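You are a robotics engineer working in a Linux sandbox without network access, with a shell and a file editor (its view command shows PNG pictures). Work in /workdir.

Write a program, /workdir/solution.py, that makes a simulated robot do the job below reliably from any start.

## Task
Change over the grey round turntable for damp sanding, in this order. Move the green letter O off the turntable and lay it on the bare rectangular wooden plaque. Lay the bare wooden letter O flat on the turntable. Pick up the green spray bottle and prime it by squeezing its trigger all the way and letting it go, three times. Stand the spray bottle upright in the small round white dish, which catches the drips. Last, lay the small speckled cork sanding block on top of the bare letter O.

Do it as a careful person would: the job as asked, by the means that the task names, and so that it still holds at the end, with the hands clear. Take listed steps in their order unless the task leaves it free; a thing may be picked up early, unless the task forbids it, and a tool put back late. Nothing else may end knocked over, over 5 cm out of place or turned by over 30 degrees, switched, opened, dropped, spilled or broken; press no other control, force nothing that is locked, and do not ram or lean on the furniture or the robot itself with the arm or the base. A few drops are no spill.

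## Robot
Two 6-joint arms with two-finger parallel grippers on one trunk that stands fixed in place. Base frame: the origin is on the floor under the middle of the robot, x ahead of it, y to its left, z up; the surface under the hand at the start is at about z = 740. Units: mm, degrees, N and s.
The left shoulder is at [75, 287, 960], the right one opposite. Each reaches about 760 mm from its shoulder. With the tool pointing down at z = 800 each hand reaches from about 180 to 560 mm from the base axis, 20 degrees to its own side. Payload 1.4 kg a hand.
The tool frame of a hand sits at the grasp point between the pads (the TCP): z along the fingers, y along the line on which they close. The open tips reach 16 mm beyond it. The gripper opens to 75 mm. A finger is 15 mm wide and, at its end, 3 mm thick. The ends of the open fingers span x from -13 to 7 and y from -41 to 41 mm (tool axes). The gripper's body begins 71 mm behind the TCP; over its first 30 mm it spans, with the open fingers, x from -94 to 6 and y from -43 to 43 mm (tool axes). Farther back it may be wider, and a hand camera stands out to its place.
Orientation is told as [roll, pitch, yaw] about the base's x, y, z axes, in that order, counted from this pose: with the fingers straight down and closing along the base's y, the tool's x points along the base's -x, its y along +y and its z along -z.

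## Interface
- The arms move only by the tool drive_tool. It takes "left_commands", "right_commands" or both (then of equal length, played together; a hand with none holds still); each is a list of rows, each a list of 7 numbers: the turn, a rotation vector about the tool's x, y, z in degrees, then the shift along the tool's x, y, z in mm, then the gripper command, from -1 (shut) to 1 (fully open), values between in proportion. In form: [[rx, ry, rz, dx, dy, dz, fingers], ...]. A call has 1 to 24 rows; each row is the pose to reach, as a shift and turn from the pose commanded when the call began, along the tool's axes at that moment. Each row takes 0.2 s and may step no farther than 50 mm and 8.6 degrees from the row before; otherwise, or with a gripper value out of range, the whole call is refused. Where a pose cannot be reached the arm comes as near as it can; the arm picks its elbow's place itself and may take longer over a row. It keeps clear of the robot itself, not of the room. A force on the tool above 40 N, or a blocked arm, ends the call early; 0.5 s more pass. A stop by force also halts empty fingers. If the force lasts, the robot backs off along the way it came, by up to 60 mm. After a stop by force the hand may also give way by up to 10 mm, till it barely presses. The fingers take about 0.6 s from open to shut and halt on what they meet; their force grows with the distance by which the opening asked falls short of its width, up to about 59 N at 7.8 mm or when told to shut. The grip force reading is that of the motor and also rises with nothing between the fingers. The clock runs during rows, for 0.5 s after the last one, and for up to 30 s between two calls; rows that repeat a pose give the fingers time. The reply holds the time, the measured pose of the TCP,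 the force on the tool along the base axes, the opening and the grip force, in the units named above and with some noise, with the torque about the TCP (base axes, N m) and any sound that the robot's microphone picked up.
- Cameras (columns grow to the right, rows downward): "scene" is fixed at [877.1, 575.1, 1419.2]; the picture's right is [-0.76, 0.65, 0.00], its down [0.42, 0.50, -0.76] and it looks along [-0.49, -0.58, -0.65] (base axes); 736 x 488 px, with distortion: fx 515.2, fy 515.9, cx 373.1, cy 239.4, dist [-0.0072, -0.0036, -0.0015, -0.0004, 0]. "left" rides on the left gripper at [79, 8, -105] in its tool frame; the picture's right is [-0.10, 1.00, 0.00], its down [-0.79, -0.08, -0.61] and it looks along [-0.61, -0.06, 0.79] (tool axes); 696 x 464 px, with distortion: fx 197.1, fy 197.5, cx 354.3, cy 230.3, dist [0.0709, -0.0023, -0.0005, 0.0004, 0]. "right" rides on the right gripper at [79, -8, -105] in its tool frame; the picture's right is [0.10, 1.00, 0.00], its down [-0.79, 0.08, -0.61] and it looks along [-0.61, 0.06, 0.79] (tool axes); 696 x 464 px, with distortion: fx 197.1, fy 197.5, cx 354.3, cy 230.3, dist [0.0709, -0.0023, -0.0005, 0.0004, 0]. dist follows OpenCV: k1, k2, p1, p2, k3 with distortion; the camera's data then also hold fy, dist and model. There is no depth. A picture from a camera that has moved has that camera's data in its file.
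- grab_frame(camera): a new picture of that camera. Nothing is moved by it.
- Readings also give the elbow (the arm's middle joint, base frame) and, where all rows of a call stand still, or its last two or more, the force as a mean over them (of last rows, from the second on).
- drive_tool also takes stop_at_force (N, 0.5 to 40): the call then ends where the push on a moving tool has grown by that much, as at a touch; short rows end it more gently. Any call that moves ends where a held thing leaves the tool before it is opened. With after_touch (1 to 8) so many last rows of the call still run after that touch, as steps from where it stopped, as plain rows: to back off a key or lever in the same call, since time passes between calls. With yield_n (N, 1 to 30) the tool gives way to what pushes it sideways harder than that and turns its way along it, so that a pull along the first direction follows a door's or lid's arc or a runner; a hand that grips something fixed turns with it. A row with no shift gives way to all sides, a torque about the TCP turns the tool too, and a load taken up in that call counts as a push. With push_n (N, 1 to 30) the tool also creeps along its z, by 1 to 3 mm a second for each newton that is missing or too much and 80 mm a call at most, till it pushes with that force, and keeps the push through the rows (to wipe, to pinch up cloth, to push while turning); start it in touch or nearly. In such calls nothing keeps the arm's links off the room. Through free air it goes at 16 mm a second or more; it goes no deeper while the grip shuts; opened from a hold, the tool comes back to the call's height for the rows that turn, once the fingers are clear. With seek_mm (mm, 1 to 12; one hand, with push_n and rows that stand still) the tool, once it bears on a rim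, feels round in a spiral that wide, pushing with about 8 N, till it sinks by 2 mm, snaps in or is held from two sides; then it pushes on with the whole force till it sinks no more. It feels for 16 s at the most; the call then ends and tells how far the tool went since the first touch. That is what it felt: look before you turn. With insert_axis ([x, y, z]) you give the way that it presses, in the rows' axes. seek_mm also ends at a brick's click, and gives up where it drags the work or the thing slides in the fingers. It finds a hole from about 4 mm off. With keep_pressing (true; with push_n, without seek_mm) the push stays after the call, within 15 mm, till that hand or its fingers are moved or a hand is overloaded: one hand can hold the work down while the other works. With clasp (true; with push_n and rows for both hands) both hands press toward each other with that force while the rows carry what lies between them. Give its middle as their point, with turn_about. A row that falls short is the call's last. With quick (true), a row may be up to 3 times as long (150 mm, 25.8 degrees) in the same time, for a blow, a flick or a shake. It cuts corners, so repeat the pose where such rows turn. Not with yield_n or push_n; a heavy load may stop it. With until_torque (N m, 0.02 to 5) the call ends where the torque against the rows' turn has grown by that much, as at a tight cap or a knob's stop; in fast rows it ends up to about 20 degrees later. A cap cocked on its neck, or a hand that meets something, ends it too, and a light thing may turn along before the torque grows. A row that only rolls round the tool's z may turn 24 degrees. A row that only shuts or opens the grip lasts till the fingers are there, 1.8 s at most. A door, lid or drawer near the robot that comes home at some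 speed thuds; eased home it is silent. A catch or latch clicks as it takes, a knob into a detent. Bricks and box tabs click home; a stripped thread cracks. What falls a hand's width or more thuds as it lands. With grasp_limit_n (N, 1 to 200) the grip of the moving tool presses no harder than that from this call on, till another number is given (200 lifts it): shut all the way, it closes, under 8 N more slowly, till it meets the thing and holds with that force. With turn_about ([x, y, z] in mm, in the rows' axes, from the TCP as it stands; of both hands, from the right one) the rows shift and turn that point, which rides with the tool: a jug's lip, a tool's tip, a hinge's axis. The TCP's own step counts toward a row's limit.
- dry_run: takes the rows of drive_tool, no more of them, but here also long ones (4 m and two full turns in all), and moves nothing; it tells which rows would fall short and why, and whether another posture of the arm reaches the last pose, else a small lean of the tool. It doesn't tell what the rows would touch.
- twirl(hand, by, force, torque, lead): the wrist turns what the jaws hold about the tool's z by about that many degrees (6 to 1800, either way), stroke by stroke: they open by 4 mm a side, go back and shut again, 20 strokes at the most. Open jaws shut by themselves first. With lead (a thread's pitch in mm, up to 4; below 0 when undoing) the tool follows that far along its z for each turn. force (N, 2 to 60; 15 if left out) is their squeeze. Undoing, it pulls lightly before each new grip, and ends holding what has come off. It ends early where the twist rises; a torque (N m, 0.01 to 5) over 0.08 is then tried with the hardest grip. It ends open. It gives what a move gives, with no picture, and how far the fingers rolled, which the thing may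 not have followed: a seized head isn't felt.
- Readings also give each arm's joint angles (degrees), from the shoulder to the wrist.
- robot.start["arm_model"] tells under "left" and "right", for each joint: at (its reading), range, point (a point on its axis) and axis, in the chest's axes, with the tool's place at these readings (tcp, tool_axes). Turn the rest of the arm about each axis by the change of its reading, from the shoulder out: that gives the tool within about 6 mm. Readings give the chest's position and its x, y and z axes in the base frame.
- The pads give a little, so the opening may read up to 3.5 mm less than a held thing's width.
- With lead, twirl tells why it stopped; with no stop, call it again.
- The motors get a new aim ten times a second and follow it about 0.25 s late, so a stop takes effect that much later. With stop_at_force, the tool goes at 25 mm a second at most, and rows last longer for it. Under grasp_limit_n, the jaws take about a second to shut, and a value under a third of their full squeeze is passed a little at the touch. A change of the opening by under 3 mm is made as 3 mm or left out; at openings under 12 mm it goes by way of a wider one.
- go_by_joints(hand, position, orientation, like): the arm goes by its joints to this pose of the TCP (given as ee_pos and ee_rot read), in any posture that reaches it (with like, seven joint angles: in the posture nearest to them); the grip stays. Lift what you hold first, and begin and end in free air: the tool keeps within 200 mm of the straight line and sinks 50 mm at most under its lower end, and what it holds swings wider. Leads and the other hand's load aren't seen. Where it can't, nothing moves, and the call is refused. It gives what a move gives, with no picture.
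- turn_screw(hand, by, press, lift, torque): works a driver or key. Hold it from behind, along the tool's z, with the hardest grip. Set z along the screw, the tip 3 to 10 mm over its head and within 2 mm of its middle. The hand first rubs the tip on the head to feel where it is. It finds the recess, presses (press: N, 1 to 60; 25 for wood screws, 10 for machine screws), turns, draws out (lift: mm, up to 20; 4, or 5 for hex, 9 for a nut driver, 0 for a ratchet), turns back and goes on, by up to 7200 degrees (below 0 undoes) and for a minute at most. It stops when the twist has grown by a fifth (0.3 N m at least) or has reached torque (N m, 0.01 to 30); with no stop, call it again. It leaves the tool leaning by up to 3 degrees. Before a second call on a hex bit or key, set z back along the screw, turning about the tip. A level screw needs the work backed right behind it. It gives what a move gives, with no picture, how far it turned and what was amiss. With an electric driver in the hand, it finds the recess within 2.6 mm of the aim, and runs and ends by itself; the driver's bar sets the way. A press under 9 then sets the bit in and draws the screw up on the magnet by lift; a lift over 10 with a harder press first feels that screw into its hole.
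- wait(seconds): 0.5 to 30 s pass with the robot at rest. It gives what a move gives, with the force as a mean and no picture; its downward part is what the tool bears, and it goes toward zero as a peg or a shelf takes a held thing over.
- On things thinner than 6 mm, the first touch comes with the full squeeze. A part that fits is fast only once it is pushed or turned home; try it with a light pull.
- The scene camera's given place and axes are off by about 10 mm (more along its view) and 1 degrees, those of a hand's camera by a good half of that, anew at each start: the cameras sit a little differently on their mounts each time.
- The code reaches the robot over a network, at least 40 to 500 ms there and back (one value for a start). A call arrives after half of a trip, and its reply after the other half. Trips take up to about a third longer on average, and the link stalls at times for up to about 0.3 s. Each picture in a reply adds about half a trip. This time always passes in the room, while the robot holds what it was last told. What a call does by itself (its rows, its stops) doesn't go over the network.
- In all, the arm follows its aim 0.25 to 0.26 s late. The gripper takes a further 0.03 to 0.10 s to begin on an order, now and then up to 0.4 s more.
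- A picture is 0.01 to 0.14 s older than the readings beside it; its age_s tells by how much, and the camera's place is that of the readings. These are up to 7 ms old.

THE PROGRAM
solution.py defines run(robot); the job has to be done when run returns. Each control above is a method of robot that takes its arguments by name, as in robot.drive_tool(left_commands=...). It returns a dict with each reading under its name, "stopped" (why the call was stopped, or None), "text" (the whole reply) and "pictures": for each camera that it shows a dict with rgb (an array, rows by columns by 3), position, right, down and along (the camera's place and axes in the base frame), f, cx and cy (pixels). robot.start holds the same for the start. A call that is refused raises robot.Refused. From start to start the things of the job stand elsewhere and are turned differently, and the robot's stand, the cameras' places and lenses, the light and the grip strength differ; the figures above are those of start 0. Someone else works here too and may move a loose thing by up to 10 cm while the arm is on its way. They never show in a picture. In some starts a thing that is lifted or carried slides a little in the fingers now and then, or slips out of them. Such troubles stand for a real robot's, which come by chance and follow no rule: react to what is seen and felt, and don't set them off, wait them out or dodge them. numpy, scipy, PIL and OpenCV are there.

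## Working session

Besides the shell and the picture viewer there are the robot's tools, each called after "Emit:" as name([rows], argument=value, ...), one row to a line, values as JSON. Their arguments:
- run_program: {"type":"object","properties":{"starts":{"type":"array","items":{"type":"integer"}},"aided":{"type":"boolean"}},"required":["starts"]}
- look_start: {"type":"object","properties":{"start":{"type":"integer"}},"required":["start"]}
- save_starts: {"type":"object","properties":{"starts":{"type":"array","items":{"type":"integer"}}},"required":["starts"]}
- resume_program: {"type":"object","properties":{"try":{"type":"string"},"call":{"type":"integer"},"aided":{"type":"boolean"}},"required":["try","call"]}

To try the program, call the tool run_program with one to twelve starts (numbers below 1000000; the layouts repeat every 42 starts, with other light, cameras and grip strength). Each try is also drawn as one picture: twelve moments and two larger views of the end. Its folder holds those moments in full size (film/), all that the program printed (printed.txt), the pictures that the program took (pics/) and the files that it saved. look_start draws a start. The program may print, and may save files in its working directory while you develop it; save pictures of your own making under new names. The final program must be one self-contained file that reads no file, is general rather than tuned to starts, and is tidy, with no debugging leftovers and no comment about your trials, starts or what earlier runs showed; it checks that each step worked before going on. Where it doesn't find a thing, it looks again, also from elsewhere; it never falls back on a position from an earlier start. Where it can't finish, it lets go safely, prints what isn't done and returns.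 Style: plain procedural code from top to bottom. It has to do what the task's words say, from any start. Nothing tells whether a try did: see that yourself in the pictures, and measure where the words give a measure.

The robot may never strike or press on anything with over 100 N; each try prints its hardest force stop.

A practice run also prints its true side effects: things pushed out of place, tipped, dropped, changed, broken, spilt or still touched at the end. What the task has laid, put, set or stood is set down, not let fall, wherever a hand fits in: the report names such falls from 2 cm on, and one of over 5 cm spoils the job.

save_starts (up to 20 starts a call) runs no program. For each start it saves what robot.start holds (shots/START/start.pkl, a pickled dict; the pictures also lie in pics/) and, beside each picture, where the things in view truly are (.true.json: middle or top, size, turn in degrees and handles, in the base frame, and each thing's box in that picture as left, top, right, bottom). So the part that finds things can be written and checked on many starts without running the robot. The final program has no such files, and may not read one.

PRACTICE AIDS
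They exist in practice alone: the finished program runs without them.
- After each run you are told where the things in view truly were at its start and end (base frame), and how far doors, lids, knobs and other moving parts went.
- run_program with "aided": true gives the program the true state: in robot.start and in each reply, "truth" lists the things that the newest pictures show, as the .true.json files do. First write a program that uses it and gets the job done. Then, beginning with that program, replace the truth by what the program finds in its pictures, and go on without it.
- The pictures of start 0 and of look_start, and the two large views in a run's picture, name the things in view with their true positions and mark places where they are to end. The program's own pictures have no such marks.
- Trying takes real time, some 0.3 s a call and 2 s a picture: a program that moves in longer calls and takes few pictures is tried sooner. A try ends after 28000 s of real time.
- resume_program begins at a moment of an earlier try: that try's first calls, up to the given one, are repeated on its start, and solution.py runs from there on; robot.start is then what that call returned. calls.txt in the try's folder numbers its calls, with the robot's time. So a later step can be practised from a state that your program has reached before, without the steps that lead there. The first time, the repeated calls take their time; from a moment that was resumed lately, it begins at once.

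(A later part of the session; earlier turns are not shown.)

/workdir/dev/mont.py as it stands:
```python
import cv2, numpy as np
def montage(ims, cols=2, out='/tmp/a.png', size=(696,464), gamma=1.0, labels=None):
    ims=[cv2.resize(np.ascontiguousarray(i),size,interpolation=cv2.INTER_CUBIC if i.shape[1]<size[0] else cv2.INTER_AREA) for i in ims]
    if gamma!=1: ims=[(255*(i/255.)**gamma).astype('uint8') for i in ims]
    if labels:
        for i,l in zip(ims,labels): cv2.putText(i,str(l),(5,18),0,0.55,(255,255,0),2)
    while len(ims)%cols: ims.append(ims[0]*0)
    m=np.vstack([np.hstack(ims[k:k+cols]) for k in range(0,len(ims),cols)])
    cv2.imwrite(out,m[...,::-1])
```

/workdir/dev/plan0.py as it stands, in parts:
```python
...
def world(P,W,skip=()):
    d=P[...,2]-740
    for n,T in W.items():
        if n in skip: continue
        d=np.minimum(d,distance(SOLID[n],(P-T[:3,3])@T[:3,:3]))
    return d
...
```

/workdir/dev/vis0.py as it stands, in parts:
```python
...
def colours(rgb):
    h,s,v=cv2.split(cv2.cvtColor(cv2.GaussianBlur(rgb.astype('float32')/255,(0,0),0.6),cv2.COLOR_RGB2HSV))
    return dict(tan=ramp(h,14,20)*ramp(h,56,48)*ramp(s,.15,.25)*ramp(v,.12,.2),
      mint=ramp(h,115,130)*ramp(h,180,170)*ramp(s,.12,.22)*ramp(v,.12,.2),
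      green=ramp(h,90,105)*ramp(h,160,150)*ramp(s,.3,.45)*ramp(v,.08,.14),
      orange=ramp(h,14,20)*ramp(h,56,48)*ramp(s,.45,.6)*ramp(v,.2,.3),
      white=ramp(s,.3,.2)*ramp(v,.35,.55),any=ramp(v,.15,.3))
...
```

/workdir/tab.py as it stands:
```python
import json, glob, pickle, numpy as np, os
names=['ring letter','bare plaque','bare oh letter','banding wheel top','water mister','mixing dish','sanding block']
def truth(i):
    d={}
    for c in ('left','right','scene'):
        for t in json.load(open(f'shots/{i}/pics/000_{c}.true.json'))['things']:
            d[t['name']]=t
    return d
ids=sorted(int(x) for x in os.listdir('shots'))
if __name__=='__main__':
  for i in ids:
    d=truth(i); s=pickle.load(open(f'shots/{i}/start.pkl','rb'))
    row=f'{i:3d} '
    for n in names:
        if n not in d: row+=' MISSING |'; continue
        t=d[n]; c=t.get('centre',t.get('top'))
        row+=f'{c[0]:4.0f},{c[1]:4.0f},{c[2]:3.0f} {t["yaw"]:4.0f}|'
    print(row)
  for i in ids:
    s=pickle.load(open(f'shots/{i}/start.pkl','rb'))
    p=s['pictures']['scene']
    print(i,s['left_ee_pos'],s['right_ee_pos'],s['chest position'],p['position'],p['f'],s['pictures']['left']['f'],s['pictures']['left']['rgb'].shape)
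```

View /tmp/a.png

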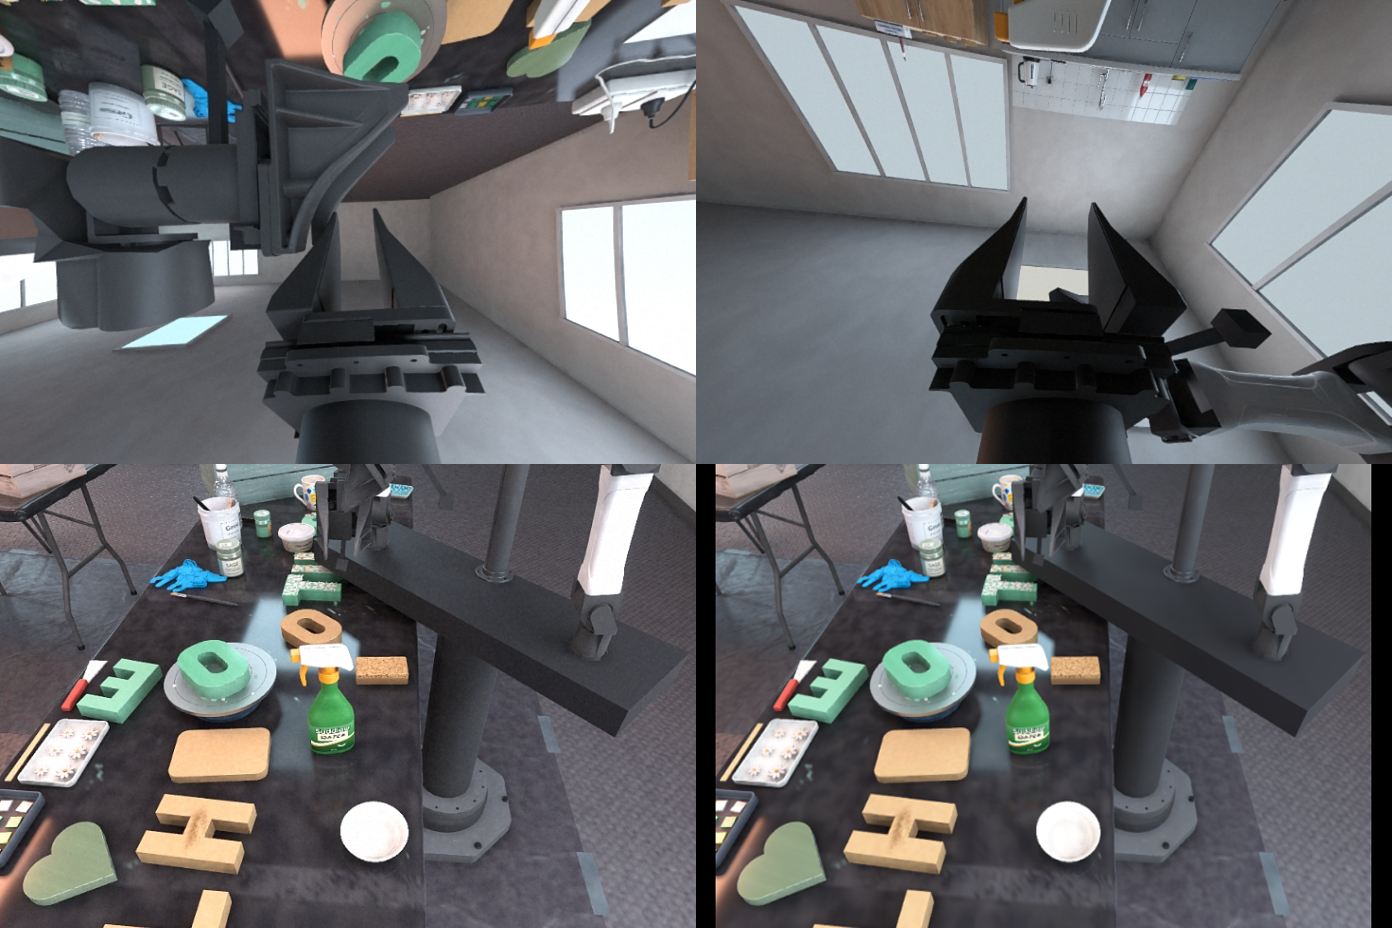

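```bash
mkdir -p /workdir/src && cd /workdir && cat > src/a_geometry.py <<'E'
"""Changes the turntable over for damp sanding.

The shapes of the things are fitted to the edges in the pictures. One Kalman filter holds their
places together with the errors of the cameras and of the arms' readings. Every grasp, set-down and
path is chosen by reach and clearance, and every step is checked by touch and by sight.
Lengths are in mm, angles in degrees, poses are 4 x 4 matrices in the base frame.
"""
import cv2
import numpy as np
from numpy.linalg import inv, norm
from scipy.spatial.transform import Rotation

TABLE = 740.0
SIDE = {"left": 1.0, "right": -1.0}
OTHER = {"left": "right", "right": "left"}
UP = np.array([0.0, 0.0, 1.0])
DOWN = np.diag([-1.0, 1.0, -1.0])


# ---------------------------------------------------------------- poses

def pose(position, rotation=np.eye(3)):
    position = np.asarray(position, float)
    T = np.zeros(np.broadcast_shapes(position.shape[:-1], rotation.shape[:-2]) + (4, 4))
    T[..., :3, :3], T[..., :3, 3], T[..., 3, 3] = rotation, position, 1
    return T


def turn(axes, angles):
    return Rotation.from_euler(axes, angles, degrees=True).as_matrix()


def twist(x):
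    """The pose of a shift and a rotation vector."""
    return pose(x[..., :3], Rotation.from_rotvec(x[..., 3:], degrees=True).as_matrix())


def untwist(T):
    return np.concatenate([T[..., :3, 3], Rotation.from_matrix(T[..., :3, :3]).as_rotvec(degrees=True)], -1)


def apply(T, points):
    return points @ np.swapaxes(T[..., :3, :3], -1, -2) + T[..., None, :3, 3]


def apart(A, B):
    """Distance and angle between two poses."""
    x = untwist(inv(A) @ B)
    return norm(x[..., :3], axis=-1), norm(x[..., 3:], axis=-1)


def raised(T, height):
    return pose(height * UP) @ T


def pointing(position, heading, tilt, roll=0):
    """A tool pose whose fingers lean from straight down towards a heading."""
    return pose(position, turn("ZY", [heading, -tilt]) @ DOWN @ turn("z", roll))


def ramp(value, zero, one):
    return np.clip((value - zero) / (one - zero), 0, 1)


# ---------------------------------------------------------------- shapes
# A shape is a list of parts. A part is a stack of rounded rectangles, each given as
# (z, x from, x to, y from, y to, corner radius), with a colour and perhaps a hole through it.

def slab(bottom, top, half_x, half_y, radius):
    return [(z, -half_x, half_x, -half_y, half_y, radius) for z in (bottom, top)]


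def turned(profile, x=0):
    return [(z, x - r, x + r, -r, r, r) for z, r in profile]


def skin(rows, step):
    """Rings of points on the side of a stack, with their normals."""
    z = np.linspace(rows[0, 0], rows[-1, 0], max(2, int((rows[-1, 0] - rows[0, 0]) / step) + 1))
    x0, x1, y0, y1, r = (np.interp(z, rows[:, 0], rows[:, k])[:, None] for k in range(1, 6))
    half = (x1 - x0) / 2 - r, (y1 - y0) / 2 - r
    corners = np.array([(1, 1), (-1, 1), (-1, -1), (1, -1), (1, 1)])
    ring = []
    for k in range(4):
        ring += [(*corners[k], k + t) for t in np.linspace(0, 1, 2 + int(1.57 * r.max() / step))]
        ring += [(*(corners[k] * (1 - t) + corners[k + 1] * t), k + 1)
                 for t in np.linspace(0, 1, 1 + int(2 * half[k % 2].max() / step))[1:-1]]
    u, v, quarter = np.array(ring).T
    cos, sin = np.cos(quarter * np.pi / 2), np.sin(quarter * np.pi / 2)
    x, y = (x0 + x1) / 2 + u * half[0] + r * cos, (y0 + y1) / 2 + v * half[1] + r * sin
    normals = np.stack(np.broadcast_arrays(cos, sin, -np.gradient(x * cos + y * sin, z, axis=0)), -1)
    return np.stack(np.broadcast_arrays(x, y, z[:, None]), -1), normals / norm(normals, axis=-1, keepdims=True)


def part(rows, colour=None, hole=None, step=4):
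    rows = np.array(rows, float)
    hole = None if hole is None else np.array(hole, float)
    skins = [skin(rows, step)] if colour else []
    if hole is not None:
        points, normals = skin(hole, step)
        skins.append((points, -normals))
    return {"rows": rows, "hole": hole, "colour": colour, "skins": skins,
            "low": rows[:, [1, 3, 0]].min(0), "high": rows[:, [2, 4, 0]].max(0)}


def side_distance(rows, points):
    x0, x1, y0, y1, r = (np.interp(points[..., 2], rows[:, 0], rows[:, k]) for k in range(1, 6))
    a = np.abs(points[..., 0] - (x0 + x1) / 2) - (x1 - x0) / 2 + r
    b = np.abs(points[..., 1] - (y0 + y1) / 2) - (y1 - y0) / 2 + r
    return corner_distance(a, b) - r


def corner_distance(a, b):
    return np.hypot(np.maximum(a, 0), np.maximum(b, 0)) + np.minimum(np.maximum(a, b), 0)


def part_distance(piece, points):
    """How far points lie outside a part; negative inside it."""
    side = side_distance(piece["rows"], points)
    if piece["hole"] is not None:
        side = np.maximum(side, -side_distance(piece["hole"], points))
    return corner_distance(side, np.maximum(piece["low"][2] - points[..., 2], points[..., 2] - piece["high"][2]))


def distance(solids, points, most=60.0):
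    """The distance of points from the nearest of some (shape, pose) pairs, up to a limit."""
    flat = points.reshape(-1, 3)
    x, y, z = np.ascontiguousarray(flat.T)
    nearest = np.full(len(flat), most)
    for shape, T in solids:
        for piece in SHAPES[shape]:
            middle = apply(T, (piece["low"] + piece["high"])[None] / 2)[0]
            half = np.abs(T[:3, :3]) @ (piece["high"] - piece["low"]) / 2 + most
            near = np.flatnonzero(np.abs(z - middle[2]) < half[2])
            near = near[np.abs(y[near] - middle[1]) < half[1]]
            near = near[np.abs(x[near] - middle[0]) < half[0]]
            local = (flat[near] - T[:3, 3]) @ T[:3, :3]
            nearest[near] = np.minimum(nearest[near], part_distance(piece, local))
    return nearest.reshape(points.shape[:-1])


def hidden(solids, points, eye):
    """Which points cannot be seen from an eye."""
    blocked = np.zeros(len(points), bool)
    for shape, T in solids:
        start = (points - T[:3, 3]) @ T[:3, :3]
        ray = (eye - points) @ T[:3, :3] + 1e-6
        length = norm(ray, axis=1)
        for piece in SHAPES[shape]:
            a, b = (piece["low"] - start) / ray, (piece["high"] - start) / ray
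            enter = np.maximum(np.minimum(a, b).max(1), 1.5 / length)
            leave = np.minimum(np.maximum(a, b).min(1), 1)
            k = np.flatnonzero((enter < leave) & ~blocked)
            t = np.linspace(enter[k], leave[k], 16)[1:-1, :, None]
            blocked[k] = part_distance(piece, start[k] + t * ray[k]).min(0) < -0.4
    return blocked


def cloud(shape, step):
    """Points spread over a shape's sides."""
    points = np.concatenate([skin(piece["rows"], step)[0].reshape(-1, 3) for piece in SHAPES[shape]])
    return points[np.unique(np.round(points / step * 1.5), axis=0, return_index=True)[1]]


def letter(colour):
    return [part(slab(0, 31, 55, 75, 45), colour, hole=slab(0, 31, 19, 39.5, 18))]


FINGER = [(-63, -85, 6, 4, 24, 1), (-52, -72, 6, 3.5, 24, 1), (-43, -62, 6, 3, 17, 1), (-14, -33, 6, 1.2, 7.5, 1),
          (4, -15, 6, 0.3, 4.2, 1), (14.5, -2, 6, 0, 2.5, 1)]
MIRRORED = [(z, x0, x1, -y1, -y0, r) for z, x0, x1, y0, y1, r in FINGER]
SHAPES = {
    "turntable": [part(turned([(48, 110), (58, 110)]), "bright"), part(turned([(0, 76), (48, 76)]))],
    "green O": letter("mint"),
    "bottle": [
        part([(z, -a, a, -b, b, r) for z, a, b, r in
              [(0, 37, 22, 18), (5, 40.5, 25.5, 22), (74, 40.5, 25.5, 22), (82, 38.5, 24.5, 21), (100, 30, 21, 19),
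               (130, 14.5, 13.5, 13.5), (138, 12.7, 12.7, 12.7), (161, 12.7, 12.7, 12.7)]], "green"),
        part(turned([(161, 15.7), (181, 15.7)]), "orange"),
        part(turned([(181, 10), (192, 10)]), "orange"),
        part([(181, 30, 39, -13, 13, 3), (191, 15, 38, -13, 13, 3), (193, -10, 37.5, -13, 13, 3),
              (203, -45, 35.5, -13, 13, 3), (212, -45, 33, -13, 13, 3), (221, -45, 25, -13, 13, 3),
              (224, -45, -20, -12, 12, 3)], "white"),
        part([(205, -58, -45, -8, 8, 1), (221, -58, -45, -8, 8, 1)], "orange"),
        part([(154, -45, -39, -5, 5, 1), (175, -47.3, -39.5, -5.5, 5.5, 1), (200, -40, -31, -5.5, 5.5, 1)], "orange")],
    "bare O": letter("tan"),
    "dish": [part(turned([(0, 35), (8, 37), (18, 46), (28, 51)]), "white")],
    "plaque": [part(slab(0, 18, 85, 55, 18), "tan")],
    "block": [part(slab(0, 30, 55, 31, 4), "tan")],
    "finger": [part(FINGER[:4]), part(FINGER[3:], "dark", step=2)],
    "thumb": [part(MIRRORED[:4]), part(MIRRORED[3:], "dark", step=2)],
    "palm": [part([(z, -95, 6, -46, 46, 2) for z in (-102, -63)]), part(turned([(-200, 29), (-102, 29)], -44))],
    "camera": [part([(z, -20, 80, -8, 8, 2) for z in (-135, -119)]),
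               part([(-141, 84, 88, -19, 19, 1), (-127, 73, 104, -19, 19, 1), (-110, 89, 93, -19, 19, 1)])],
    "upper arm": [part(turned([(-35, 40), (295, 40)]))],
    "forearm": [part(turned([(-30, 45), (280, 45)]))],
    "wrist": [part(turned([(-20, 45), (105, 45)]))],
    "shoulder": [part(turned([(-100, 50), (0, 50)]))],
    "stand": [part([(z, -80, 160, -430, 430, 1) for z in (800, 860)]), part(turned([(860, 30), (1500, 30)], -20)),
              part(turned([(0, 70), (800, 70)]))],
}
THINGS = ["turntable", "green O", "bottle", "bare O", "dish", "plaque", "block"]
TOPS = {"turntable": 58, "green O": 31, "bare O": 31, "dish": 10, "plaque": 18, "block": 30}


# ---------------------------------------------------------------- the arms

UPPER_ARM, FOREARM, FOREARM_BEND = 264.0, np.hypot(60, 245), np.arctan2(60, 245)
JOINT_LOW = np.array([-148.0, -88, 2, -88, 2, -118])
JOINT_HIGH = np.array([173.0, 118, 175, 88, 178, 118])


def arm_axes(heading):
    """The level directions along and across an arm that is swung to a heading (radians)."""
    cos, sin = np.cos(heading), np.sin(heading)
    return np.stack([cos, sin, 0 * cos], -1), np.stack([-sin, cos, 0 * cos], -1)


def forward(hand, angles):
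    """The tool pose, and the points of shoulder, elbow and both wrist joints."""
    q = np.radians(np.moveaxis(angles, -1, 0))[..., None]
    side = SIDE[hand]
    along, across = arm_axes(-side * q[0, ..., 0])
    pitch = q[1] + q[2] + q[3]
    upper, fore, link, normal = (np.sin(a) * along + np.cos(a) * UP for a in
                                 (q[1], q[1] + q[2] - FOREARM_BEND, pitch, pitch + np.pi / 2))
    joints = np.cumsum([[60, 300 * side, 960] + 20 * along, UPPER_ARM * upper, FOREARM * fore, 74 * link], 0)
    z = np.sin(q[4]) * link - side * np.cos(q[4]) * across
    x = np.cos(q[5]) * normal - side * np.sin(q[5]) * np.cross(z, normal)
    return pose(joints[3] + 166.3 * z + 44 * x, np.stack([x, np.cross(z, x), z], -1)), np.moveaxis(joints, 0, -2)


def backward(hand, T):
    """The joint angles for a tool pose, and how many mm the arm could stretch farther."""
    side = SIDE[hand]
    x, z = T[..., :3, 0], T[..., :3, 2]
    wrist = T[..., :3, 3] - 166.3 * z - 44 * x - [60, 300 * side, 960]
    heading = np.arctan2(wrist[..., 1], wrist[..., 0])
    along, across = arm_axes(heading)
    pitch = (np.arctan2((z * along).sum(-1), z[..., 2]) + np.pi / 2) % (2 * np.pi) - np.pi / 2
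    normal = np.cos(pitch)[..., None] * along - np.sin(pitch)[..., None] * UP
    yaw = np.arccos(np.clip(-side * (z * across).sum(-1), -1, 1))
    roll = np.arctan2(-side * (x * np.cross(z, normal)).sum(-1), (x * normal).sum(-1))
    out = np.hypot(wrist[..., 0], wrist[..., 1]) - 20 - 74 * np.sin(pitch)
    high = wrist[..., 2] - 74 * np.cos(pitch)
    span = np.hypot(out, high)
    bend = np.arccos(np.clip((span ** 2 - UPPER_ARM ** 2 - FOREARM ** 2) / (2 * UPPER_ARM * FOREARM), -1, 1))
    shoulder = np.arctan2(out, high) - np.arctan2(FOREARM * np.sin(bend), UPPER_ARM + FOREARM * np.cos(bend))
    elbow = bend + FOREARM_BEND
    angles = np.stack([-side * heading, shoulder, elbow, pitch - shoulder - elbow, yaw, roll], -1)
    return np.degrees(angles), UPPER_ARM + FOREARM - span
E
cat > src/b_belief.py <<'E'


# ---------------------------------------------------------------- what is believed
# The filter's state: the twist of the scene camera; for each arm the offsets of its six joints,
# the shift of its base and the twist of its camera; and a twist for each thing.

SLOT = {"scene": slice(0, 6), "left": slice(6, 21), "right": slice(21, 36)}
SLOT.update({name: slice(36 + 6 * k, 42 + 6 * k) for k, name in enumerate(THINGS)})
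STATES = 36 + 6 * len(THINGS)
SCENE_DOUBT = [7, 7, 14, 0.7, 0.7, 0.7]
ARM_DOUBT = [0.4, 0.4, 0.7, 3.5, 1.2, 2, 6, 4, 3, 4, 4, 6, 0.5, 0.5, 0.5]
ARM_DRIFT = [0.03, 0.05, 0.05, 0.15, 0.1, 0.15, 0.3, 0.3, 0.3, 0, 0, 0, 0, 0, 0]
RESTING = [10, 10, 0.5, 0.3, 0.3, 8]
LOOSE = [10, 10, 8, 8, 8, 8]
GRIPPED = [5, 2, 5, 3, 5, 3]


def first_belief():
    """Nothing found yet. A wrist that reads wrongly in pitch still has its fingertips near their reading."""
    spread = np.diag(np.r_[SCENE_DOUBT, ARM_DOUBT, ARM_DOUBT, np.ones(STATES - 36)])
    for hand in SIDE:
        first = SLOT[hand].start
        spread[first + 6, first + 3] = 240 * np.radians(ARM_DOUBT[3])
    return {"error": np.zeros(STATES), "cov": spread @ spread.T, "place": {}, "holder": {}}


def with_thing(belief, name, place, doubt, holder=None):
    """The belief with a thing put anew: on its own, or in the tool frame of the hand that holds it."""
    cov, slot = belief["cov"].copy(), SLOT[name]
    cov[slot], cov[:, slot] = 0, 0
    cov[slot, slot] = np.diag(np.square(doubt))
    return {"error": belief["error"], "cov": cov, "place": {**belief["place"], name: place},
            "holder": {**belief["holder"], name: holder}}


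def without(belief, name):
    return {**belief, **{key: {k: v for k, v in belief[key].items() if k != name} for key in ("place", "holder")}}


def nudged(belief, step):
    """The belief moved by one step of the state, or by many side by side."""
    places = {}
    for name, T in belief["place"].items():
        pivot = np.zeros(3) if belief["holder"][name] else T[:3, 3]
        places[name] = pose(pivot) @ twist(step[..., SLOT[name]]) @ pose(-pivot) @ T
    return {**belief, "error": belief["error"] + step, "place": places}


def true_arm(belief, hand, angles):
    """Where the tool and the joints truly are at these joint readings."""
    error = belief["error"][..., SLOT[hand]]
    T, joints = forward(hand, angles + error[..., :6])
    return pose(error[..., 6:9]) @ T, joints + error[..., None, 6:9]


def readings_for(belief, hand, T):
    """The joint readings that put the tool truly at a pose, and the margin to the arm's limits."""
    error = belief["error"][SLOT[hand]]
    angles, stretch = backward(hand, pose(-error[6:9]) @ T)
    angles = angles - error[:6]
    return angles, np.minimum(stretch, np.minimum(angles - JOINT_LOW, JOINT_HIGH - angles).min(-1))


def tool_pose(world, hand, belief=None):
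    return true_arm(belief or world["belief"], hand, world["angles"][hand])[0]


def thing_pose(world, name, belief=None):
    belief = belief or world["belief"]
    holder = belief["holder"][name]
    return tool_pose(world, holder, belief) @ belief["place"][name] if holder else belief["place"][name]


def camera_pose(world, view, belief):
    camera = view["camera"]
    mount = twist(belief["error"][..., SLOT[camera]][..., -6:])
    if camera == "scene":
        return view["pose"] @ mount
    return tool_pose(world, camera, belief) @ world["mount"][camera] @ mount


def held(world, hand):
    return next((name for name, holder in world["belief"]["holder"].items() if holder == hand), None)


def finger_solids(T, width):
    return [("finger", T @ pose([0, width / 2, 0])), ("thumb", T @ pose([0, -width / 2, 0]))]


def arm_solids(belief, hand, angles, width):
    """One arm as (shape, pose) pairs, its camera last."""
    T, joints = true_arm(belief, hand, angles)
    solids = [("shoulder", pose(joints[0]))]
    for shape, a, b in zip(("upper arm", "forearm", "wrist"), joints, joints[1:]):
        solids.append((shape, pose(a, Rotation.align_vectors(b - a, UP)[0].as_matrix())))
    return solids + finger_solids(T, width) + [("palm", T), ("camera", T)]


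def all_solids(world, belief, camera):
    """Everything known that can stand in a camera's way."""
    solids = [("stand", np.eye(4))] + [(name, thing_pose(world, name, belief)) for name in belief["place"]]
    for hand in SIDE:
        arm = arm_solids(belief, hand, world["angles"][hand], world["width"][hand])
        solids += arm[:-1] if hand == camera else arm
    return solids


def ground(belief, name, points):
    """The height at which a thing would rest with its middle over each point."""
    height = np.full(points.shape[:-1], TABLE)
    for other in CARRIERS.get(name, ()):
        if other in belief["place"] and not belief["holder"][other]:
            T = belief["place"][other]
            over = side_distance(SHAPES[other][0]["rows"][-1:], apply(inv(T), points)) < 0
            height = np.where(over, np.maximum(height, T[2, 3] + TOPS[other]), height)
    return height


CARRIERS = {"green O": ["turntable", "plaque"], "bare O": ["turntable"], "bottle": ["dish"],
            "block": ["turntable", "bare O"]}
E
cat > src/c_vision.py <<'E'


# ---------------------------------------------------------------- pictures

def colour_maps(image):
    """How well each pixel suits each of the colours that the shapes name, from 0 to 1."""
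    hue, rich, value = cv2.split(cv2.cvtColor(image, cv2.COLOR_RGB2HSV))
    warm = ramp(hue, 14, 20) * ramp(hue, 62, 54)
    return {"tan": warm * ramp(rich, 0.12, 0.22) * ramp(value, 0.12, 0.2),
            "orange": warm * ramp(rich, 0.45, 0.6) * ramp(value, 0.2, 0.3),
            "mint": ramp(hue, 110, 125) * ramp(hue, 185, 175) * ramp(rich, 0.08, 0.18) * ramp(value, 0.12, 0.2),
            "green": ramp(hue, 90, 105) * ramp(hue, 160, 150) * ramp(rich, 0.3, 0.45) * ramp(value, 0.08, 0.14),
            "white": ramp(rich, 0.3, 0.2) * ramp(value, 0.3, 0.5),
            "bright": ramp(value, 0.22, 0.4),
            "dark": ramp(value, 0.45, 0.25) * ramp(rich * value, 0.12, 0.06)}


def prepare(camera, picture):
    image = cv2.GaussianBlur(np.float32(picture["rgb"]) / 255, (0, 0), 0.6)
    axes = np.array([picture["right"], picture["down"], picture["along"]], float).T
    return {"camera": camera, "image": image, "colours": colour_maps(image),
            "pose": pose(picture["position"], Rotation.from_matrix(axes).as_matrix()),
            "focal": np.array([picture["f"], picture.get("fy", picture["f"])]),
            "centre": np.array([picture["cx"], picture["cy"]]), "lens": picture.get("dist", np.zeros(5))}


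def project(view, points):
    """The pixels of points given in the camera's frame."""
    x, y = (np.clip(points[..., k] / np.maximum(points[..., 2], 1), -3, 3) for k in (0, 1))
    k1, k2, p1, p2, k3 = view["lens"]
    r = x * x + y * y
    gain = 1 + r * (k1 + r * (k2 + r * k3))
    bent = [x * gain + 2 * p1 * x * y + p2 * (r + 2 * x * x), y * gain + p1 * (r + 2 * y * y) + 2 * p2 * x * y]
    return np.stack(bent, -1) * view["focal"] + view["centre"]


def in_frame(view, pixels):
    return ((pixels > 3) & (pixels < np.array(view["image"].shape[1::-1]) - 4)).all(-1)


def sample(image, pixels):
    return cv2.remap(image, np.float32(pixels), None, cv2.INTER_LINEAR, borderMode=cv2.BORDER_REPLICATE)


def sample_colours(view, colours, pixels):
    """For each row of pixels, how well they suit that row's colour."""
    values = np.zeros(pixels.shape[:2], np.float32)
    for colour in set(colours):
        values[colours == colour] = sample(view["colours"][colour], pixels[colours == colour])
    return values


def outline(shape, eye):
    """The edges that a shape shows to an eye: points, outward normals, whether it is a crease, colour."""
    found = []
    for piece in SHAPES[shape]:
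        for points, normals in piece["skins"]:
            facing = (normals * (eye - points)).sum(-1)
            both = np.concatenate([points, normals, facing[..., None]], -1)
            for a, b in ((both, np.roll(both, 1, 1)), (both[:-1], both[1:])):
                flips = a[..., 6] * b[..., 6] < 0
                a, b = a[flips], b[flips]
                rim = a + (b - a) * a[:, 6:] / (a[:, 6:] - b[:, 6:])
                found.append((rim[:, :3], rim[:, 3:6], np.zeros(len(rim), bool), np.full(len(rim), piece["colour"])))
            for ring, up in ((0, -1), (-1, 1)):
                lid, side = up * (eye[2] - points[ring, :, 2]), facing[ring]
                crease, shown = (lid > 0) & (side > 0), (lid > 0) | (side > 0)
                out = np.abs(lid)[:, None] * normals[ring] + np.outer(np.where(crease, -side, abs(side)), up * UP)
                found.append((points[ring][shown], out[shown], crease[shown], np.full(shown.sum(), piece["colour"])))
    points, normals, crease, colour = (np.concatenate(column) for column in zip(*found))
    return points, normals / norm(normals, axis=1, keepdims=True), crease, colour


def expected_edges(world, belief, view, names):
    """The visible edges of some shapes in a picture, and how their pixels change with the state."""
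    nearby = nudged(belief, np.vstack([np.zeros(STATES), 0.01 * np.eye(STATES)]))
    cameras = camera_pose(world, view, nearby)
    poses = {name: thing_pose(world, name, nearby) for name in names if name in belief["place"]}
    if view["camera"] in SIDE:
        fingers = finger_solids(tool_pose(world, view["camera"], nearby), world["width"][view["camera"]])
        poses.update({name: T for name, T in fingers if name in names})
    solids = all_solids(world, belief, view["camera"])
    columns = []
    for name, T in poses.items():
        seen_as = inv(cameras) @ T
        points, normals, crease, colour = outline(name, inv(seen_as[0])[:3, 3])
        keep = in_frame(view, project(view, apply(seen_as[0], points)))
        keep[keep] = ~hidden(solids, apply(T[0], points[keep]), cameras[0, :3, 3])
        if keep.sum() < 15:
            continue
        spots = apply(seen_as, points[keep])
        pixels = project(view, spots)
        away = norm(spots[0], axis=1)
        along = project(view, spots[0] + np.cross(spots[0] / away[:, None], normals[keep] @ seen_as[0, :3, :3].T))
        across = (along - pixels[0])[:, ::-1] * [1, -1]
        scale = norm(across, axis=1) + 1e-9
        columns.append((np.full(keep.sum(), name), pixels[0], across / scale[:, None], crease[keep], colour[keep],
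                        np.moveaxis(pixels[1:] - pixels[0], 0, -1) / 0.01, view["focal"][0] / spots[0, :, 2],
                        np.full(keep.sum(), keep.mean())))
    keys = "name", "pixel", "normal", "crease", "colour", "slope", "scale", "share"
    return dict(zip(keys, map(np.concatenate, zip(*columns))))


def match_edges(view, edges, pixels, reach):
    """Along each edge's normal, the offset of the best edge in the picture and how good that is."""
    steps = np.arange(-np.ceil(reach) - 3.5, np.ceil(reach) + 3.6, 0.5)
    line = pixels[:, None] + steps[:, None] * edges["normal"][:, None]
    shades, suits = sample(view["image"], line), sample_colours(view, edges["colour"], line)
    jump = norm(shades[:, 7:-5] - shades[:, 5:-7], axis=-1)
    contrast = jump / (jump + 0.02 + 0.03 * norm(shades[:, 6:-6], axis=-1))
    inner = (suits[:, :-12] + suits[:, 2:-10] + suits[:, 3:-9]) / 3
    outer = (suits[:, 12:] + suits[:, 10:-2] + suits[:, 9:-3]) / 3
    quality = contrast * (0.15 + 0.85 * inner) * np.where(edges["crease"][:, None], 0.6 * outer, 1 - 0.5 * outer)
    quality = quality[:, 1:-1] * (jump[:, 1:-1] >= jump[:, 2:]) * (jump[:, 1:-1] >= jump[:, :-2])
    steps, rows = steps[7:-7], np.arange(len(pixels))
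    best = (quality * np.exp(-0.5 * (steps / reach) ** 2)).argmax(1)
    a, b, c = (jump[rows, best + k] for k in range(3))
    return steps[best] + 0.5 * np.clip(0.5 * (a - c) / np.minimum(a - 2 * b + c, -1e-6), -0.5, 0.5), quality[rows, best]


def rough_step(view, edges, cov):
    """Where the belief is vague, a step of the state that brings the outlines onto their colours."""
    rng = np.random.default_rng(0)
    rim = np.flatnonzero(~edges["crease"])
    rim = rim[::1 + len(rim) // 400]
    root = np.linalg.cholesky(cov + 1e-9 * np.eye(STATES))
    _, size, ways = np.linalg.svd(edges["slope"][rim].reshape(-1, STATES) @ root, full_matrices=False)
    ways = root @ ways[size > 1.5 * np.sqrt(len(rim))].T
    if not ways.size:
        return np.zeros(STATES)
    moves = edges["slope"][rim] @ ways
    middle, spread = np.zeros(ways.shape[1]), np.full(ways.shape[1], 1.4)
    for gap in (8, 6, 4, 3, 2.5):
        tries = middle + spread * rng.standard_normal((400, len(middle)))
        pixels = edges["pixel"][rim, None] + np.swapaxes(moves @ tries.T, 1, 2)
        inner, outer = (sample_colours(view, edges["colour"][rim], pixels + side * edges["normal"][rim, None])
                        for side in (-gap, gap))
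        merit = (inner - 0.7 * outer).mean(0) - 0.003 * (tries ** 2).sum(1)
        best = tries[np.argsort(-merit)[:20]]
        middle, spread = best.mean(0), 1.2 * best.std(0)
    return ways @ middle


def fit(world, belief, view, names, rough=True):
    """The belief updated by the edges of some shapes, and for each the quality and the visible share."""
    known = inv(belief["cov"])
    step, information, marks = np.zeros(STATES), known, {}
    for reaches in ((), (8, 5, 4), (3, 2, 2))[not rough:]:
        edges = expected_edges(world, nudged(belief, step), view, names)
        if not edges:
            return belief, {}
        if not reaches:
            step = rough_step(view, edges, belief["cov"])
            continue
        slope = np.einsum("nk,nks->ns", edges["normal"], edges["slope"])
        _, owner, counts = np.unique(edges["name"], return_inverse=True, return_counts=True)
        trust = 20 / np.maximum(counts, 80)[owner] / (0.3 ** 2 + (0.6 * edges["scale"]) ** 2)
        slack = np.maximum(1, 0.8 * edges["scale"])
        origin = step
        for reach in reaches:
            offset, quality = match_edges(view, edges, edges["pixel"] + edges["slope"] @ (step - origin), reach + 1)
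            wanted = offset + slope @ step
            for _ in range(3):
                miss = (wanted - slope @ step) / slack
                weight = trust * quality / (1 + (miss / (0.35 * reach)) ** 2)
                information = known + slope.T @ (weight[:, None] * slope)
                step = np.linalg.solve(information, slope.T @ (weight * wanted))
        agrees = quality * ramp(np.abs(wanted - slope @ step) / slack, 1.6, 0.6)
        for name in set(edges["name"]):
            own = edges["name"] == name
            marks[name] = agrees[own].sum() / np.where(edges["crease"][own], 0.6, 1).sum(), edges["share"][own][0]
    return {**nudged(belief, step), "cov": inv(information)}, marks


# ---------------------------------------------------------------- finding things

CELL = 4.0
FIELD = np.stack([*np.meshgrid(np.arange(-120, 960, CELL), np.arange(-860, 860, CELL), indexing="ij"),
                  np.zeros((270, 430))], -1)
LYING = [pose([0, 0, 25.5], turn("x", side)) @ pose([0, 0, -70]) for side in (90, -90)]
# For each way that a thing can rest: its pose over the ground, two heights at which its colour shows,
# and the headings that tell it from itself.
RESTS = {"turntable": [(np.eye(4), (56, 57), [0])],
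         "green O": [(np.eye(4), (4, 29), range(0, 180, 12))],
         "bare O": [(np.eye(4), (4, 29), range(0, 180, 12))],
         "plaque": [(np.eye(4), (3, 17), range(0, 180, 12))],
         "block": [(np.eye(4), (4, 28), range(0, 180, 12))],
         "dish": [(np.eye(4), (16, 27), [0])],
         "bottle": [(np.eye(4), (6, 88), range(0, 360, 30))] + [(T, (22, 29), range(0, 360, 20)) for T in LYING]}
SURE, FAIR = 0.36, 0.27


def plan_view(world, belief, view, colour, points):
    """How well the picture suits a colour at a field of points, and which of them it shows at all."""
    pixels = project(view, apply(inv(camera_pose(world, view, belief)), points))
    return sample(view["colours"][colour], pixels), in_frame(view, pixels)


def candidates(world, belief, view, name, near):
    """The likeliest poses of a thing, by its footprint in the picture as seen from above."""
    colour = SHAPES[name][0]["colour"]
    heights = ground(belief, name, FIELD)
    others = [(other, T) for other, T in belief["place"].items()
              if not belief["holder"][other] and other not in CARRIERS.get(name, ()) and name not in CARRIERS.get(other, ())]
    allowed = distance(others, FIELD + (TABLE + 10) * UP) > 10
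    if near is not None:
        allowed &= norm(FIELD[..., :2] - near[:2], axis=-1) < 260
    patch = FIELD[:71, :71] - FIELD[35, 35]
    found = []
    for rest, levels, headings in RESTS[name]:
        for height in np.unique(heights[allowed]):
            (low, shown), (high, _) = (plan_view(world, belief, view, colour, FIELD + (height + z) * UP) for z in levels)
            footprint = np.float32(np.where(shown, np.minimum(low, high), 0.3))
            merits = []
            for heading in headings:
                body = [(name, pose([0, 0, 0], turn("z", heading)) @ rest)]
                gap = np.maximum(*(distance(body, patch + z * UP) for z in levels))
                inside, around = gap < 0, (gap > 3) & (gap < 16)
                merits.append(cv2.filter2D(footprint, -1, np.float32(inside / inside.sum() - around / around.sum())))
            merit = np.where(allowed & shown & (heights == height), np.max(merits, 0), 0)
            for _ in range(4):
                cell = np.unravel_index(merit.argmax(), merit.shape)
                order = np.argsort([-m[cell] for m in merits])
                tries = len(order) if name == "bottle" and rest is not LYING[0] and rest is not LYING[1] else 1
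                found.append((merit[cell], [pose(FIELD[cell] + height * UP, turn("z", headings[k])) @ rest for k in order[:tries]]))
                merit[norm(FIELD - FIELD[cell], axis=-1) < 40] = 0
    found.sort(key=lambda item: -item[0])
    return [T for merit, poses in found[:5] if merit > max(0.15, 0.55 * found[0][0]) for T in poses]


def search(world, belief, view, name, near=None):
    """The best place for a thing in a picture, with its quality; None if there is no good one."""
    best, place = SURE, None
    for T in candidates(world, without(belief, name), view, name, near):
        trial, marks = fit(world, with_thing(belief, name, T, RESTING), view, [name], rough=False)
        quality, share = marks.get(name, (0, 0))
        if quality * ramp(share, 0, 0.5) > best:
            best, place = quality * ramp(share, 0, 0.5), trial["place"][name]
    return place, best
E
cat > dev/t1.py <<'E'
import sys,pickle,time; sys.path.insert(0,'dev'); sys.path.insert(0,'.')
exec(''.join(open(f'src/{n}.py').read() for n in ('a_geometry','b_belief','c_vision')))
from tab import truth, ids
np.set_printoptions(precision=1,suppress=True,linewidth=200)
NAMES={'green O':'ring letter','bare O':'bare oh letter','plaque':'bare plaque','block':'sanding block','dish':'mixing dish','turntable':'banding wheel top','bottle':'water mister'}
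def true_poses(things):
    d={t['name']:t for t in things}; out={}
    for k,n in NAMES.items():
        if n not in d: continue
        t=d[n]; c=t.get('centre',t.get('top'))
        out[k]=pose([c[0],c[1],t['foot_top_z'][0] if 'foot_top_z' in t else 740],turn('z',t['yaw']))
    if 'bottle' in out: out['bottle']=out['bottle']@pose([8.7,0,0])
    return out
def read_pose(r,hand): return pose(r[hand+'_ee_pos'],turn('xyz',r[hand+'_ee_rot'])@DOWN)
def mkworld(s):
    w={'belief':first_belief(),'angles':{h:backward(h,read_pose(s,h))[0] for h in SIDE},'width':{h:s[h+'_width'] for h in SIDE}}
    w['mount']={h:inv(read_pose(s,h))@prepare(h,s['pictures'][h])['pose'] for h in SIDE}
    return w
def perr(name,T,U):
    d=T[:3,3]-U[:3,3]; a=untwist(inv(U)@T)[5]; p={'bottle':360}.get(name,180)
    return norm(d), 0 if name in('dish','turntable') else (a+p/2)%p-p/2
def job(i):
    global SURE; SURE=0.0
    s=pickle.load(open(f'shots/{i}/start.pkl','rb')); w=mkworld(s); W=true_poses(truth(i).values())
    v=prepare('scene',s['pictures']['scene']); b=w['belief']; t=time.time(); line=f'{i:2d} '
    for n in THINGS:
        T,q=search(w,b,v,n)
        if T is None: line+=f'{n[:5]} none        |'; continue
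        e=perr(n,T,W[n]) if n in W else (0,0); ok=e[0]<55 and abs(e[1])<20
        line+=f'{n[:5]} {q:.2f} {e[0]:3.0f} {e[1]:3.0f}{" " if ok else "X"}|'
        if ok: b=with_thing(b,n,T,RESTING)
    return line+f' {time.time()-t:.1f}s'
if __name__=='__main__':
    from multiprocessing import Pool
    for l in Pool(2).imap(job,ids): print(l)
E
export OMP_NUM_THREADS=1; time python dev/t1.py
```

```text
 0 turnt 0.50  18   0 |green 0.58  27  -0 |bottl 0.54  19   2 |bare  0.64  40  -0 |dish 0.86  19   0 |plaqu 0.80  19   1 |block 0.72  38   1 | 2.2s
 1 turnt 0.66  33   0 |green 0.62  25   1 |bottl 0.42  60   8X|bare  0.79  28  -0 |dish 0.62  30   0 |plaqu 0.71  24  -0 |block 0.73  40  -0 | 1.8s
 2 turnt 0.60  16   0 |green 0.61  17   0 |bottl 0.23  46  20 |bare  0.75  16   0 |dish 0.59  19   0 |plaqu 0.60  22   1 |block 0.70  14  -0 | 1.8s
 3 turnt 0.63  11   0 |green 0.57   8  -0 |bottl 0.19  40 -99X|bare  0.76   6   1 |dish 0.80  11   0 |plaqu 0.74  10   1 |block 0.79   8   1 | 1.9s
 4 turnt 0.43   0   0 |green 0.58  24   0 |bottl 0.54  24   2 |bare  0.58  29   0 |dish 0.62  22   0 |plaqu 0.29 413  78X|block 0.70  25   1 | 1.8s
 5 turnt 0.65  34   0 |green 0.55  33   1 |bottl 0.10  90  78X|bare  0.74  34   0 |dish 0.79  38   0 |plaqu 0.74  34   1 |block 0.65  36  -1 | 1.6s
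 6 turnt 0.59  18   0 |green 0.51  16  -0 |bottl 0.55   7   4 |bare  0.76  16  -0 |dish 0.57   9   0 |plaqu 0.65  14  -0 |block 0.76  16   0 | 1.7s
 7 turnt 0.65  16   0 |green 0.57  15  -0 |bottl 0.23  38  16 |bare  0.82  20   0 |dish 0.86  15   0 |plaqu 0.69  15   0 |block 0.82  17  -0 | 1.9s
 8 turnt 0.63  15   0 |green 0.59   7   0 |bottl 0.60  11   0 |bare  0.79  13  -0 |dish 0.59  18   0 |plaqu 0.76   9  -0 |block 0.73  18   0 | 2.0s
 9 turnt 0.55   9   0 |green 0.59  13  -1 |bottl 0.52  19   2 |bare  0.79  10  -1 |dish 0.91  21   0 |plaqu 0.78  14  -1 |block 0.73  12  -1 | 1.8s
10 turnt 0.16 423   0X|green 0.62  58   1X|bottl 0.18  78   3X|bare  0.76  18   0 |dish 0.67  31   0 |plaqu 0.47  15   1 |block 0.74  21   1 | 1.2s
11 turnt 0.53   6   0 |green 0.53   3  -0 |bottl 0.63   6   1 |bare  0.70   6  -0 |dish 0.88   8   0 |plaqu 0.78   2  -0 |block 0.61   8  -1 | 1.9s
12 turnt 0.55  27   0 |green 0.66  26   0 |bottl 0.43  30   4 |bare  0.74  30  -1 |dish 0.30 1044   0X|plaqu 0.70  27   1 |block 0.63  37   1 | 2.0s
13 turnt 0.39  11   0 |green 0.62  19  -0 |bottl 0.55  34   1 |bare  0.74  25  -0 |dish 0.32 407   0X|plaqu 0.80  20   1 |block 0.63  24   0 | 1.9s
14 turnt 0.54  14   0 |green 0.55  19   1 |bottl 0.48  24   3 |bare  0.77  24   1 |dish 0.72  13   0 |plaqu 0.73  17   0 |block 0.71  18   0 | 2.0s
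15 turnt 0.53  26   0 |green 0.54  22   0 |bottl 0.61  24   1 |bare  0.37  12 -87X|dish 0.82  19   0 |plaqu 0.83  20   1 |block 0.70  16   1 | 2.1s
16 turnt 0.52   8   0 |green 0.52  11   0 |bottl 0.62  26   3 |bare  0.73  15   1 |dish 0.62   7   0 |plaqu 0.81   8   1 |block 0.69  18   1 | 1.8s
17 turnt 0.62  29   0 |green 0.57  30   0 |bottl 0.48  36   3 |bare  0.63  36  -0 |dish 0.51  34   0 |plaqu 0.72  28   0 |block 0.65  30   2 | 2.0s
18 turnt 0.54  45   0 |green 0.54  43   1 |bottl 0.54  74   1X|bare  0.73  48   1 |dish 0.78  35   0 |plaqu 0.75  39   0 |block 0.63  49  -0 | 1.8s
19 turnt 0.65  15   0 |green 0.60  21   1 |bottl 0.57  23   5 |bare  0.81  26   1 |dish 0.80  25   0 |plaqu 0.73  20   1 |block 0.58  25   1 | 1.7s
20 turnt 0.51   8   0 |green 0.48   4  -0 |bottl 0.55   7   2 |bare  0.74   6  -0 |dish 0.91   7   0 |plaqu 0.78   5   0 |block 0.66   3  -0 | 1.8s
21 turnt 0.64  16   0 |green 0.63   9   1 |bottl 0.49   5  -1 |bare  0.77   5   0 |dish 0.50  18   0 |plaqu 0.72   9   0 |block 0.73  11   0 | 2.0s
22 turnt 0.55  21   0 |green 0.45  25  -1 |bottl 0.20  46 -19 |bare  0.70  25  -1 |dish 0.85  24   0 |plaqu 0.78  20   1 |block 0.70  24   1 | 1.8s
23 turnt 0.51  34   0 |green 0.50  33  -2 |bottl 0.59  42   0 |bare  0.23  71  71X|dish 0.51  24   0 |plaqu 0.76  27  -1 |block 0.47  49  -1 | 2.0s
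24 turnt 0.52   0   0 |green 0.46  22   1 |bottl 0.21  56  25X|bare  0.28  44  88X|dish 0.83   9   0 |plaqu 0.74   7  -0 |block 0.65  16  -1 | 1.8s
25 turnt 0.48   5   0 |green 0.56   6  -0 |bottl 0.20  54 172X|bare  0.76   4   1 |dish 0.59  14   0 |plaqu 0.77   5   0 |block 0.73   4  -0 | 1.9s
26 turnt 0.51  18   0 |green 0.39 242  -7X|bottl 0.30  15  11 |bare  0.74  26  -2 |dish 0.66  26   0 |plaqu 0.73  20  -1 |block 0.77  15  -1 | 1.8s
27 turnt 0.58  20   0 |green 0.57  16   0 |bottl 0.55  35  -1 |bare  0.72  17  -0 |dish 0.31 964   0X|plaqu 0.74   8  -0 |block 0.73  16  -1 | 1.8s
29 turnt 0.57   4   0 |green 0.44   4   0 |bottl 0.19  27 -123X|bare  0.65   1   0 |dish 0.92   5   0 |plaqu 0.74   7  -0 |block 0.67   1  -1 | 1.8s
30 turnt 0.43  15   0 |green 0.50  12  -0 |bottl 0.54   8  -2 |bare  0.72  12   0 |dish 0.85  19   0 |plaqu 0.63  14   0 |block 0.59  10   0 | 1.8s
31 turnt 0.49  11   0 |green 0.55  10   0 |bottl 0.49  40  -3 |bare  0.68  20   2 |dish 0.85  14   0 |plaqu 0.74  14   2 |block 0.67  25   1 | 1.8s
32 turnt 0.55  11   0 |green 0.62   6   1 |bottl 0.21  35 -114X|bare  0.79   6   0 |dish 0.47  12   0 |plaqu 0.74  10   0 |block 0.72  11  -0 | 1.8s
33 turnt 0.66  22   0 |green 0.54  25   1 |bottl 0.62  21  -0 |bare  0.77  25   0 |dish 0.92  26   0 |plaqu 0.74  20   1 |block 0.77  23   1 | 1.7s
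34 turnt 0.55   6   0 |green 0.45   8   0 |bottl 0.19  45  19 |bare  0.72  11  -0 |dish 0.82   8   0 |plaqu 0.77   7   1 |block 0.66  18   1 | 1.8s
35 turnt 0.52  21   0 |green 0.63  21   1 |bottl 0.47  35  -0 |bare  0.76  21  -0 |dish 0.80  17   0 |plaqu 0.73  18   0 |block 0.81  22   0 | 1.7s
36 turnt 0.44  10   0 |green 0.37 229 -60X|bottl 0.49  14  -1 |bare  0.71  10  -0 |dish 0.76  12   0 |plaqu 0.56 115  -4X|block 0.66  12  -1 | 1.9s
37 turnt 0.51  18   0 |green 0.38  14  -7 |bottl 0.18  37  17 |bare  0.68  16  -1 |dish 0.53   8   0 |plaqu 0.66   8  -0 |block 0.69  16  -0 | 1.7s
38 turnt 0.44   9   0 |green 0.61   8  -0 |bottl 0.47  12  -0 |bare  0.74   6   1 |dish 0.56   9   0 |plaqu 0.66   9   0 |block 0.66  12   1 | 1.6s
39 turnt 0.60  14   0 |green 0.27 230 -18X|bottl 0.52  18   3 |bare  0.68   6   1 |dish 0.77  18   0 |plaqu 0.35 362  83X|block 0.61  11   2 | 1.9s
40 turnt 0.43  31   0 |green 0.53  32   0 |bottl 0.35  32   3 |bare  0.62  39   1 |dish 0.32 1020   0X|plaqu 0.54  26   1 |block 0.67  37   1 | 1.7s
41 turnt 0.60  21   0 |green 0.57  15  -1 |bottl 0.25  50 111X|bare  0.71  18   0 |dish 0.54  14   0 |plaqu 0.74  14   0 |block 0.67  18   1 | 1.6s
42 turnt 0.54  12   0 |green 0.54  15   0 |bottl 0.61  22   3 |bare  0.74  12  -1 |dish 0.93  13   0 |plaqu 0.79  13   0 |block 0.68   6   0 | 1.8s
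43 turnt 0.53  22   0 |green 0.68  14   2 |bottl 0.57  17   3 |bare  0.75  14   0 |dish 0.54  30   0 |plaqu 0.62  20   0 |block 0.74  21   1 | 1.8s
84 turnt 0.48  36   0 |green 0.56  34   2 |bottl 0.47  42  -2 |bare  0.31 567  34X|dish 0.30 968   0X|plaqu 0.51  42   0 |block 0.52  65  -1X| 1.9s
85 turnt 0.69  18   0 |green 0.64  18   2 |bottl 0.55  15   2 |bare  0.76  17  -0 |dish 0.63  22   0 |plaqu 0.62  20  -1 |block 0.71  19   0 | 1.8s
86 turnt 0.49  17   0 |green 0.61  13  -1 |bottl 0.20  28   8 |bare  0.82  17  -1 |dish 0.63   3   0 |plaqu 0.81   8  -1 |block 0.77  13  -1 | 1.8s
real	0m43.498s
user	1m23.295s
sys	0m0.967s
```

```bash
cd /workdir; export OMP_NUM_THREADS=1; python - <<'E'
import sys; sys.path.insert(0,'dev')
from t1 import *
from mont import montage
ims=[];lab=[]
for i,n in [(3,'bottle'),(5,'bottle'),(4,'plaque'),(10,'turntable'),(12,'dish'),(13,'dish'),(15,'bare O'),(23,'bare O'),(26,'green O'),(36,'green O'),(36,'plaque'),(39,'green O'),(39,'plaque'),(84,'bare O'),(40,'dish'),(24,'bare O')]:
    s=pickle.load(open(f'shots/{i}/start.pkl','rb')); W=true_poses(truth(i).values()); v=prepare('scene',s['pictures']['scene'])
    u=project(v,apply(inv(v['pose']),W[n][None,:3,3]+[0,0,80 if n=='bottle' else 20]))[0]
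    c=cv2.getRectSubPix(s['pictures']['scene']['rgb'],(160,160),tuple(map(float,u)))
    m=cv2.getRectSubPix(np.uint8(255*v['colours'][SHAPES[n][0]['colour']]),(160,160),tuple(map(float,u)))
    ims.append(np.hstack([c,np.dstack([m]*3)])); lab.append(f'{i} {n}')
montage(ims,4,size=(480,240),labels=lab)
E
```

```text
(no output)
```

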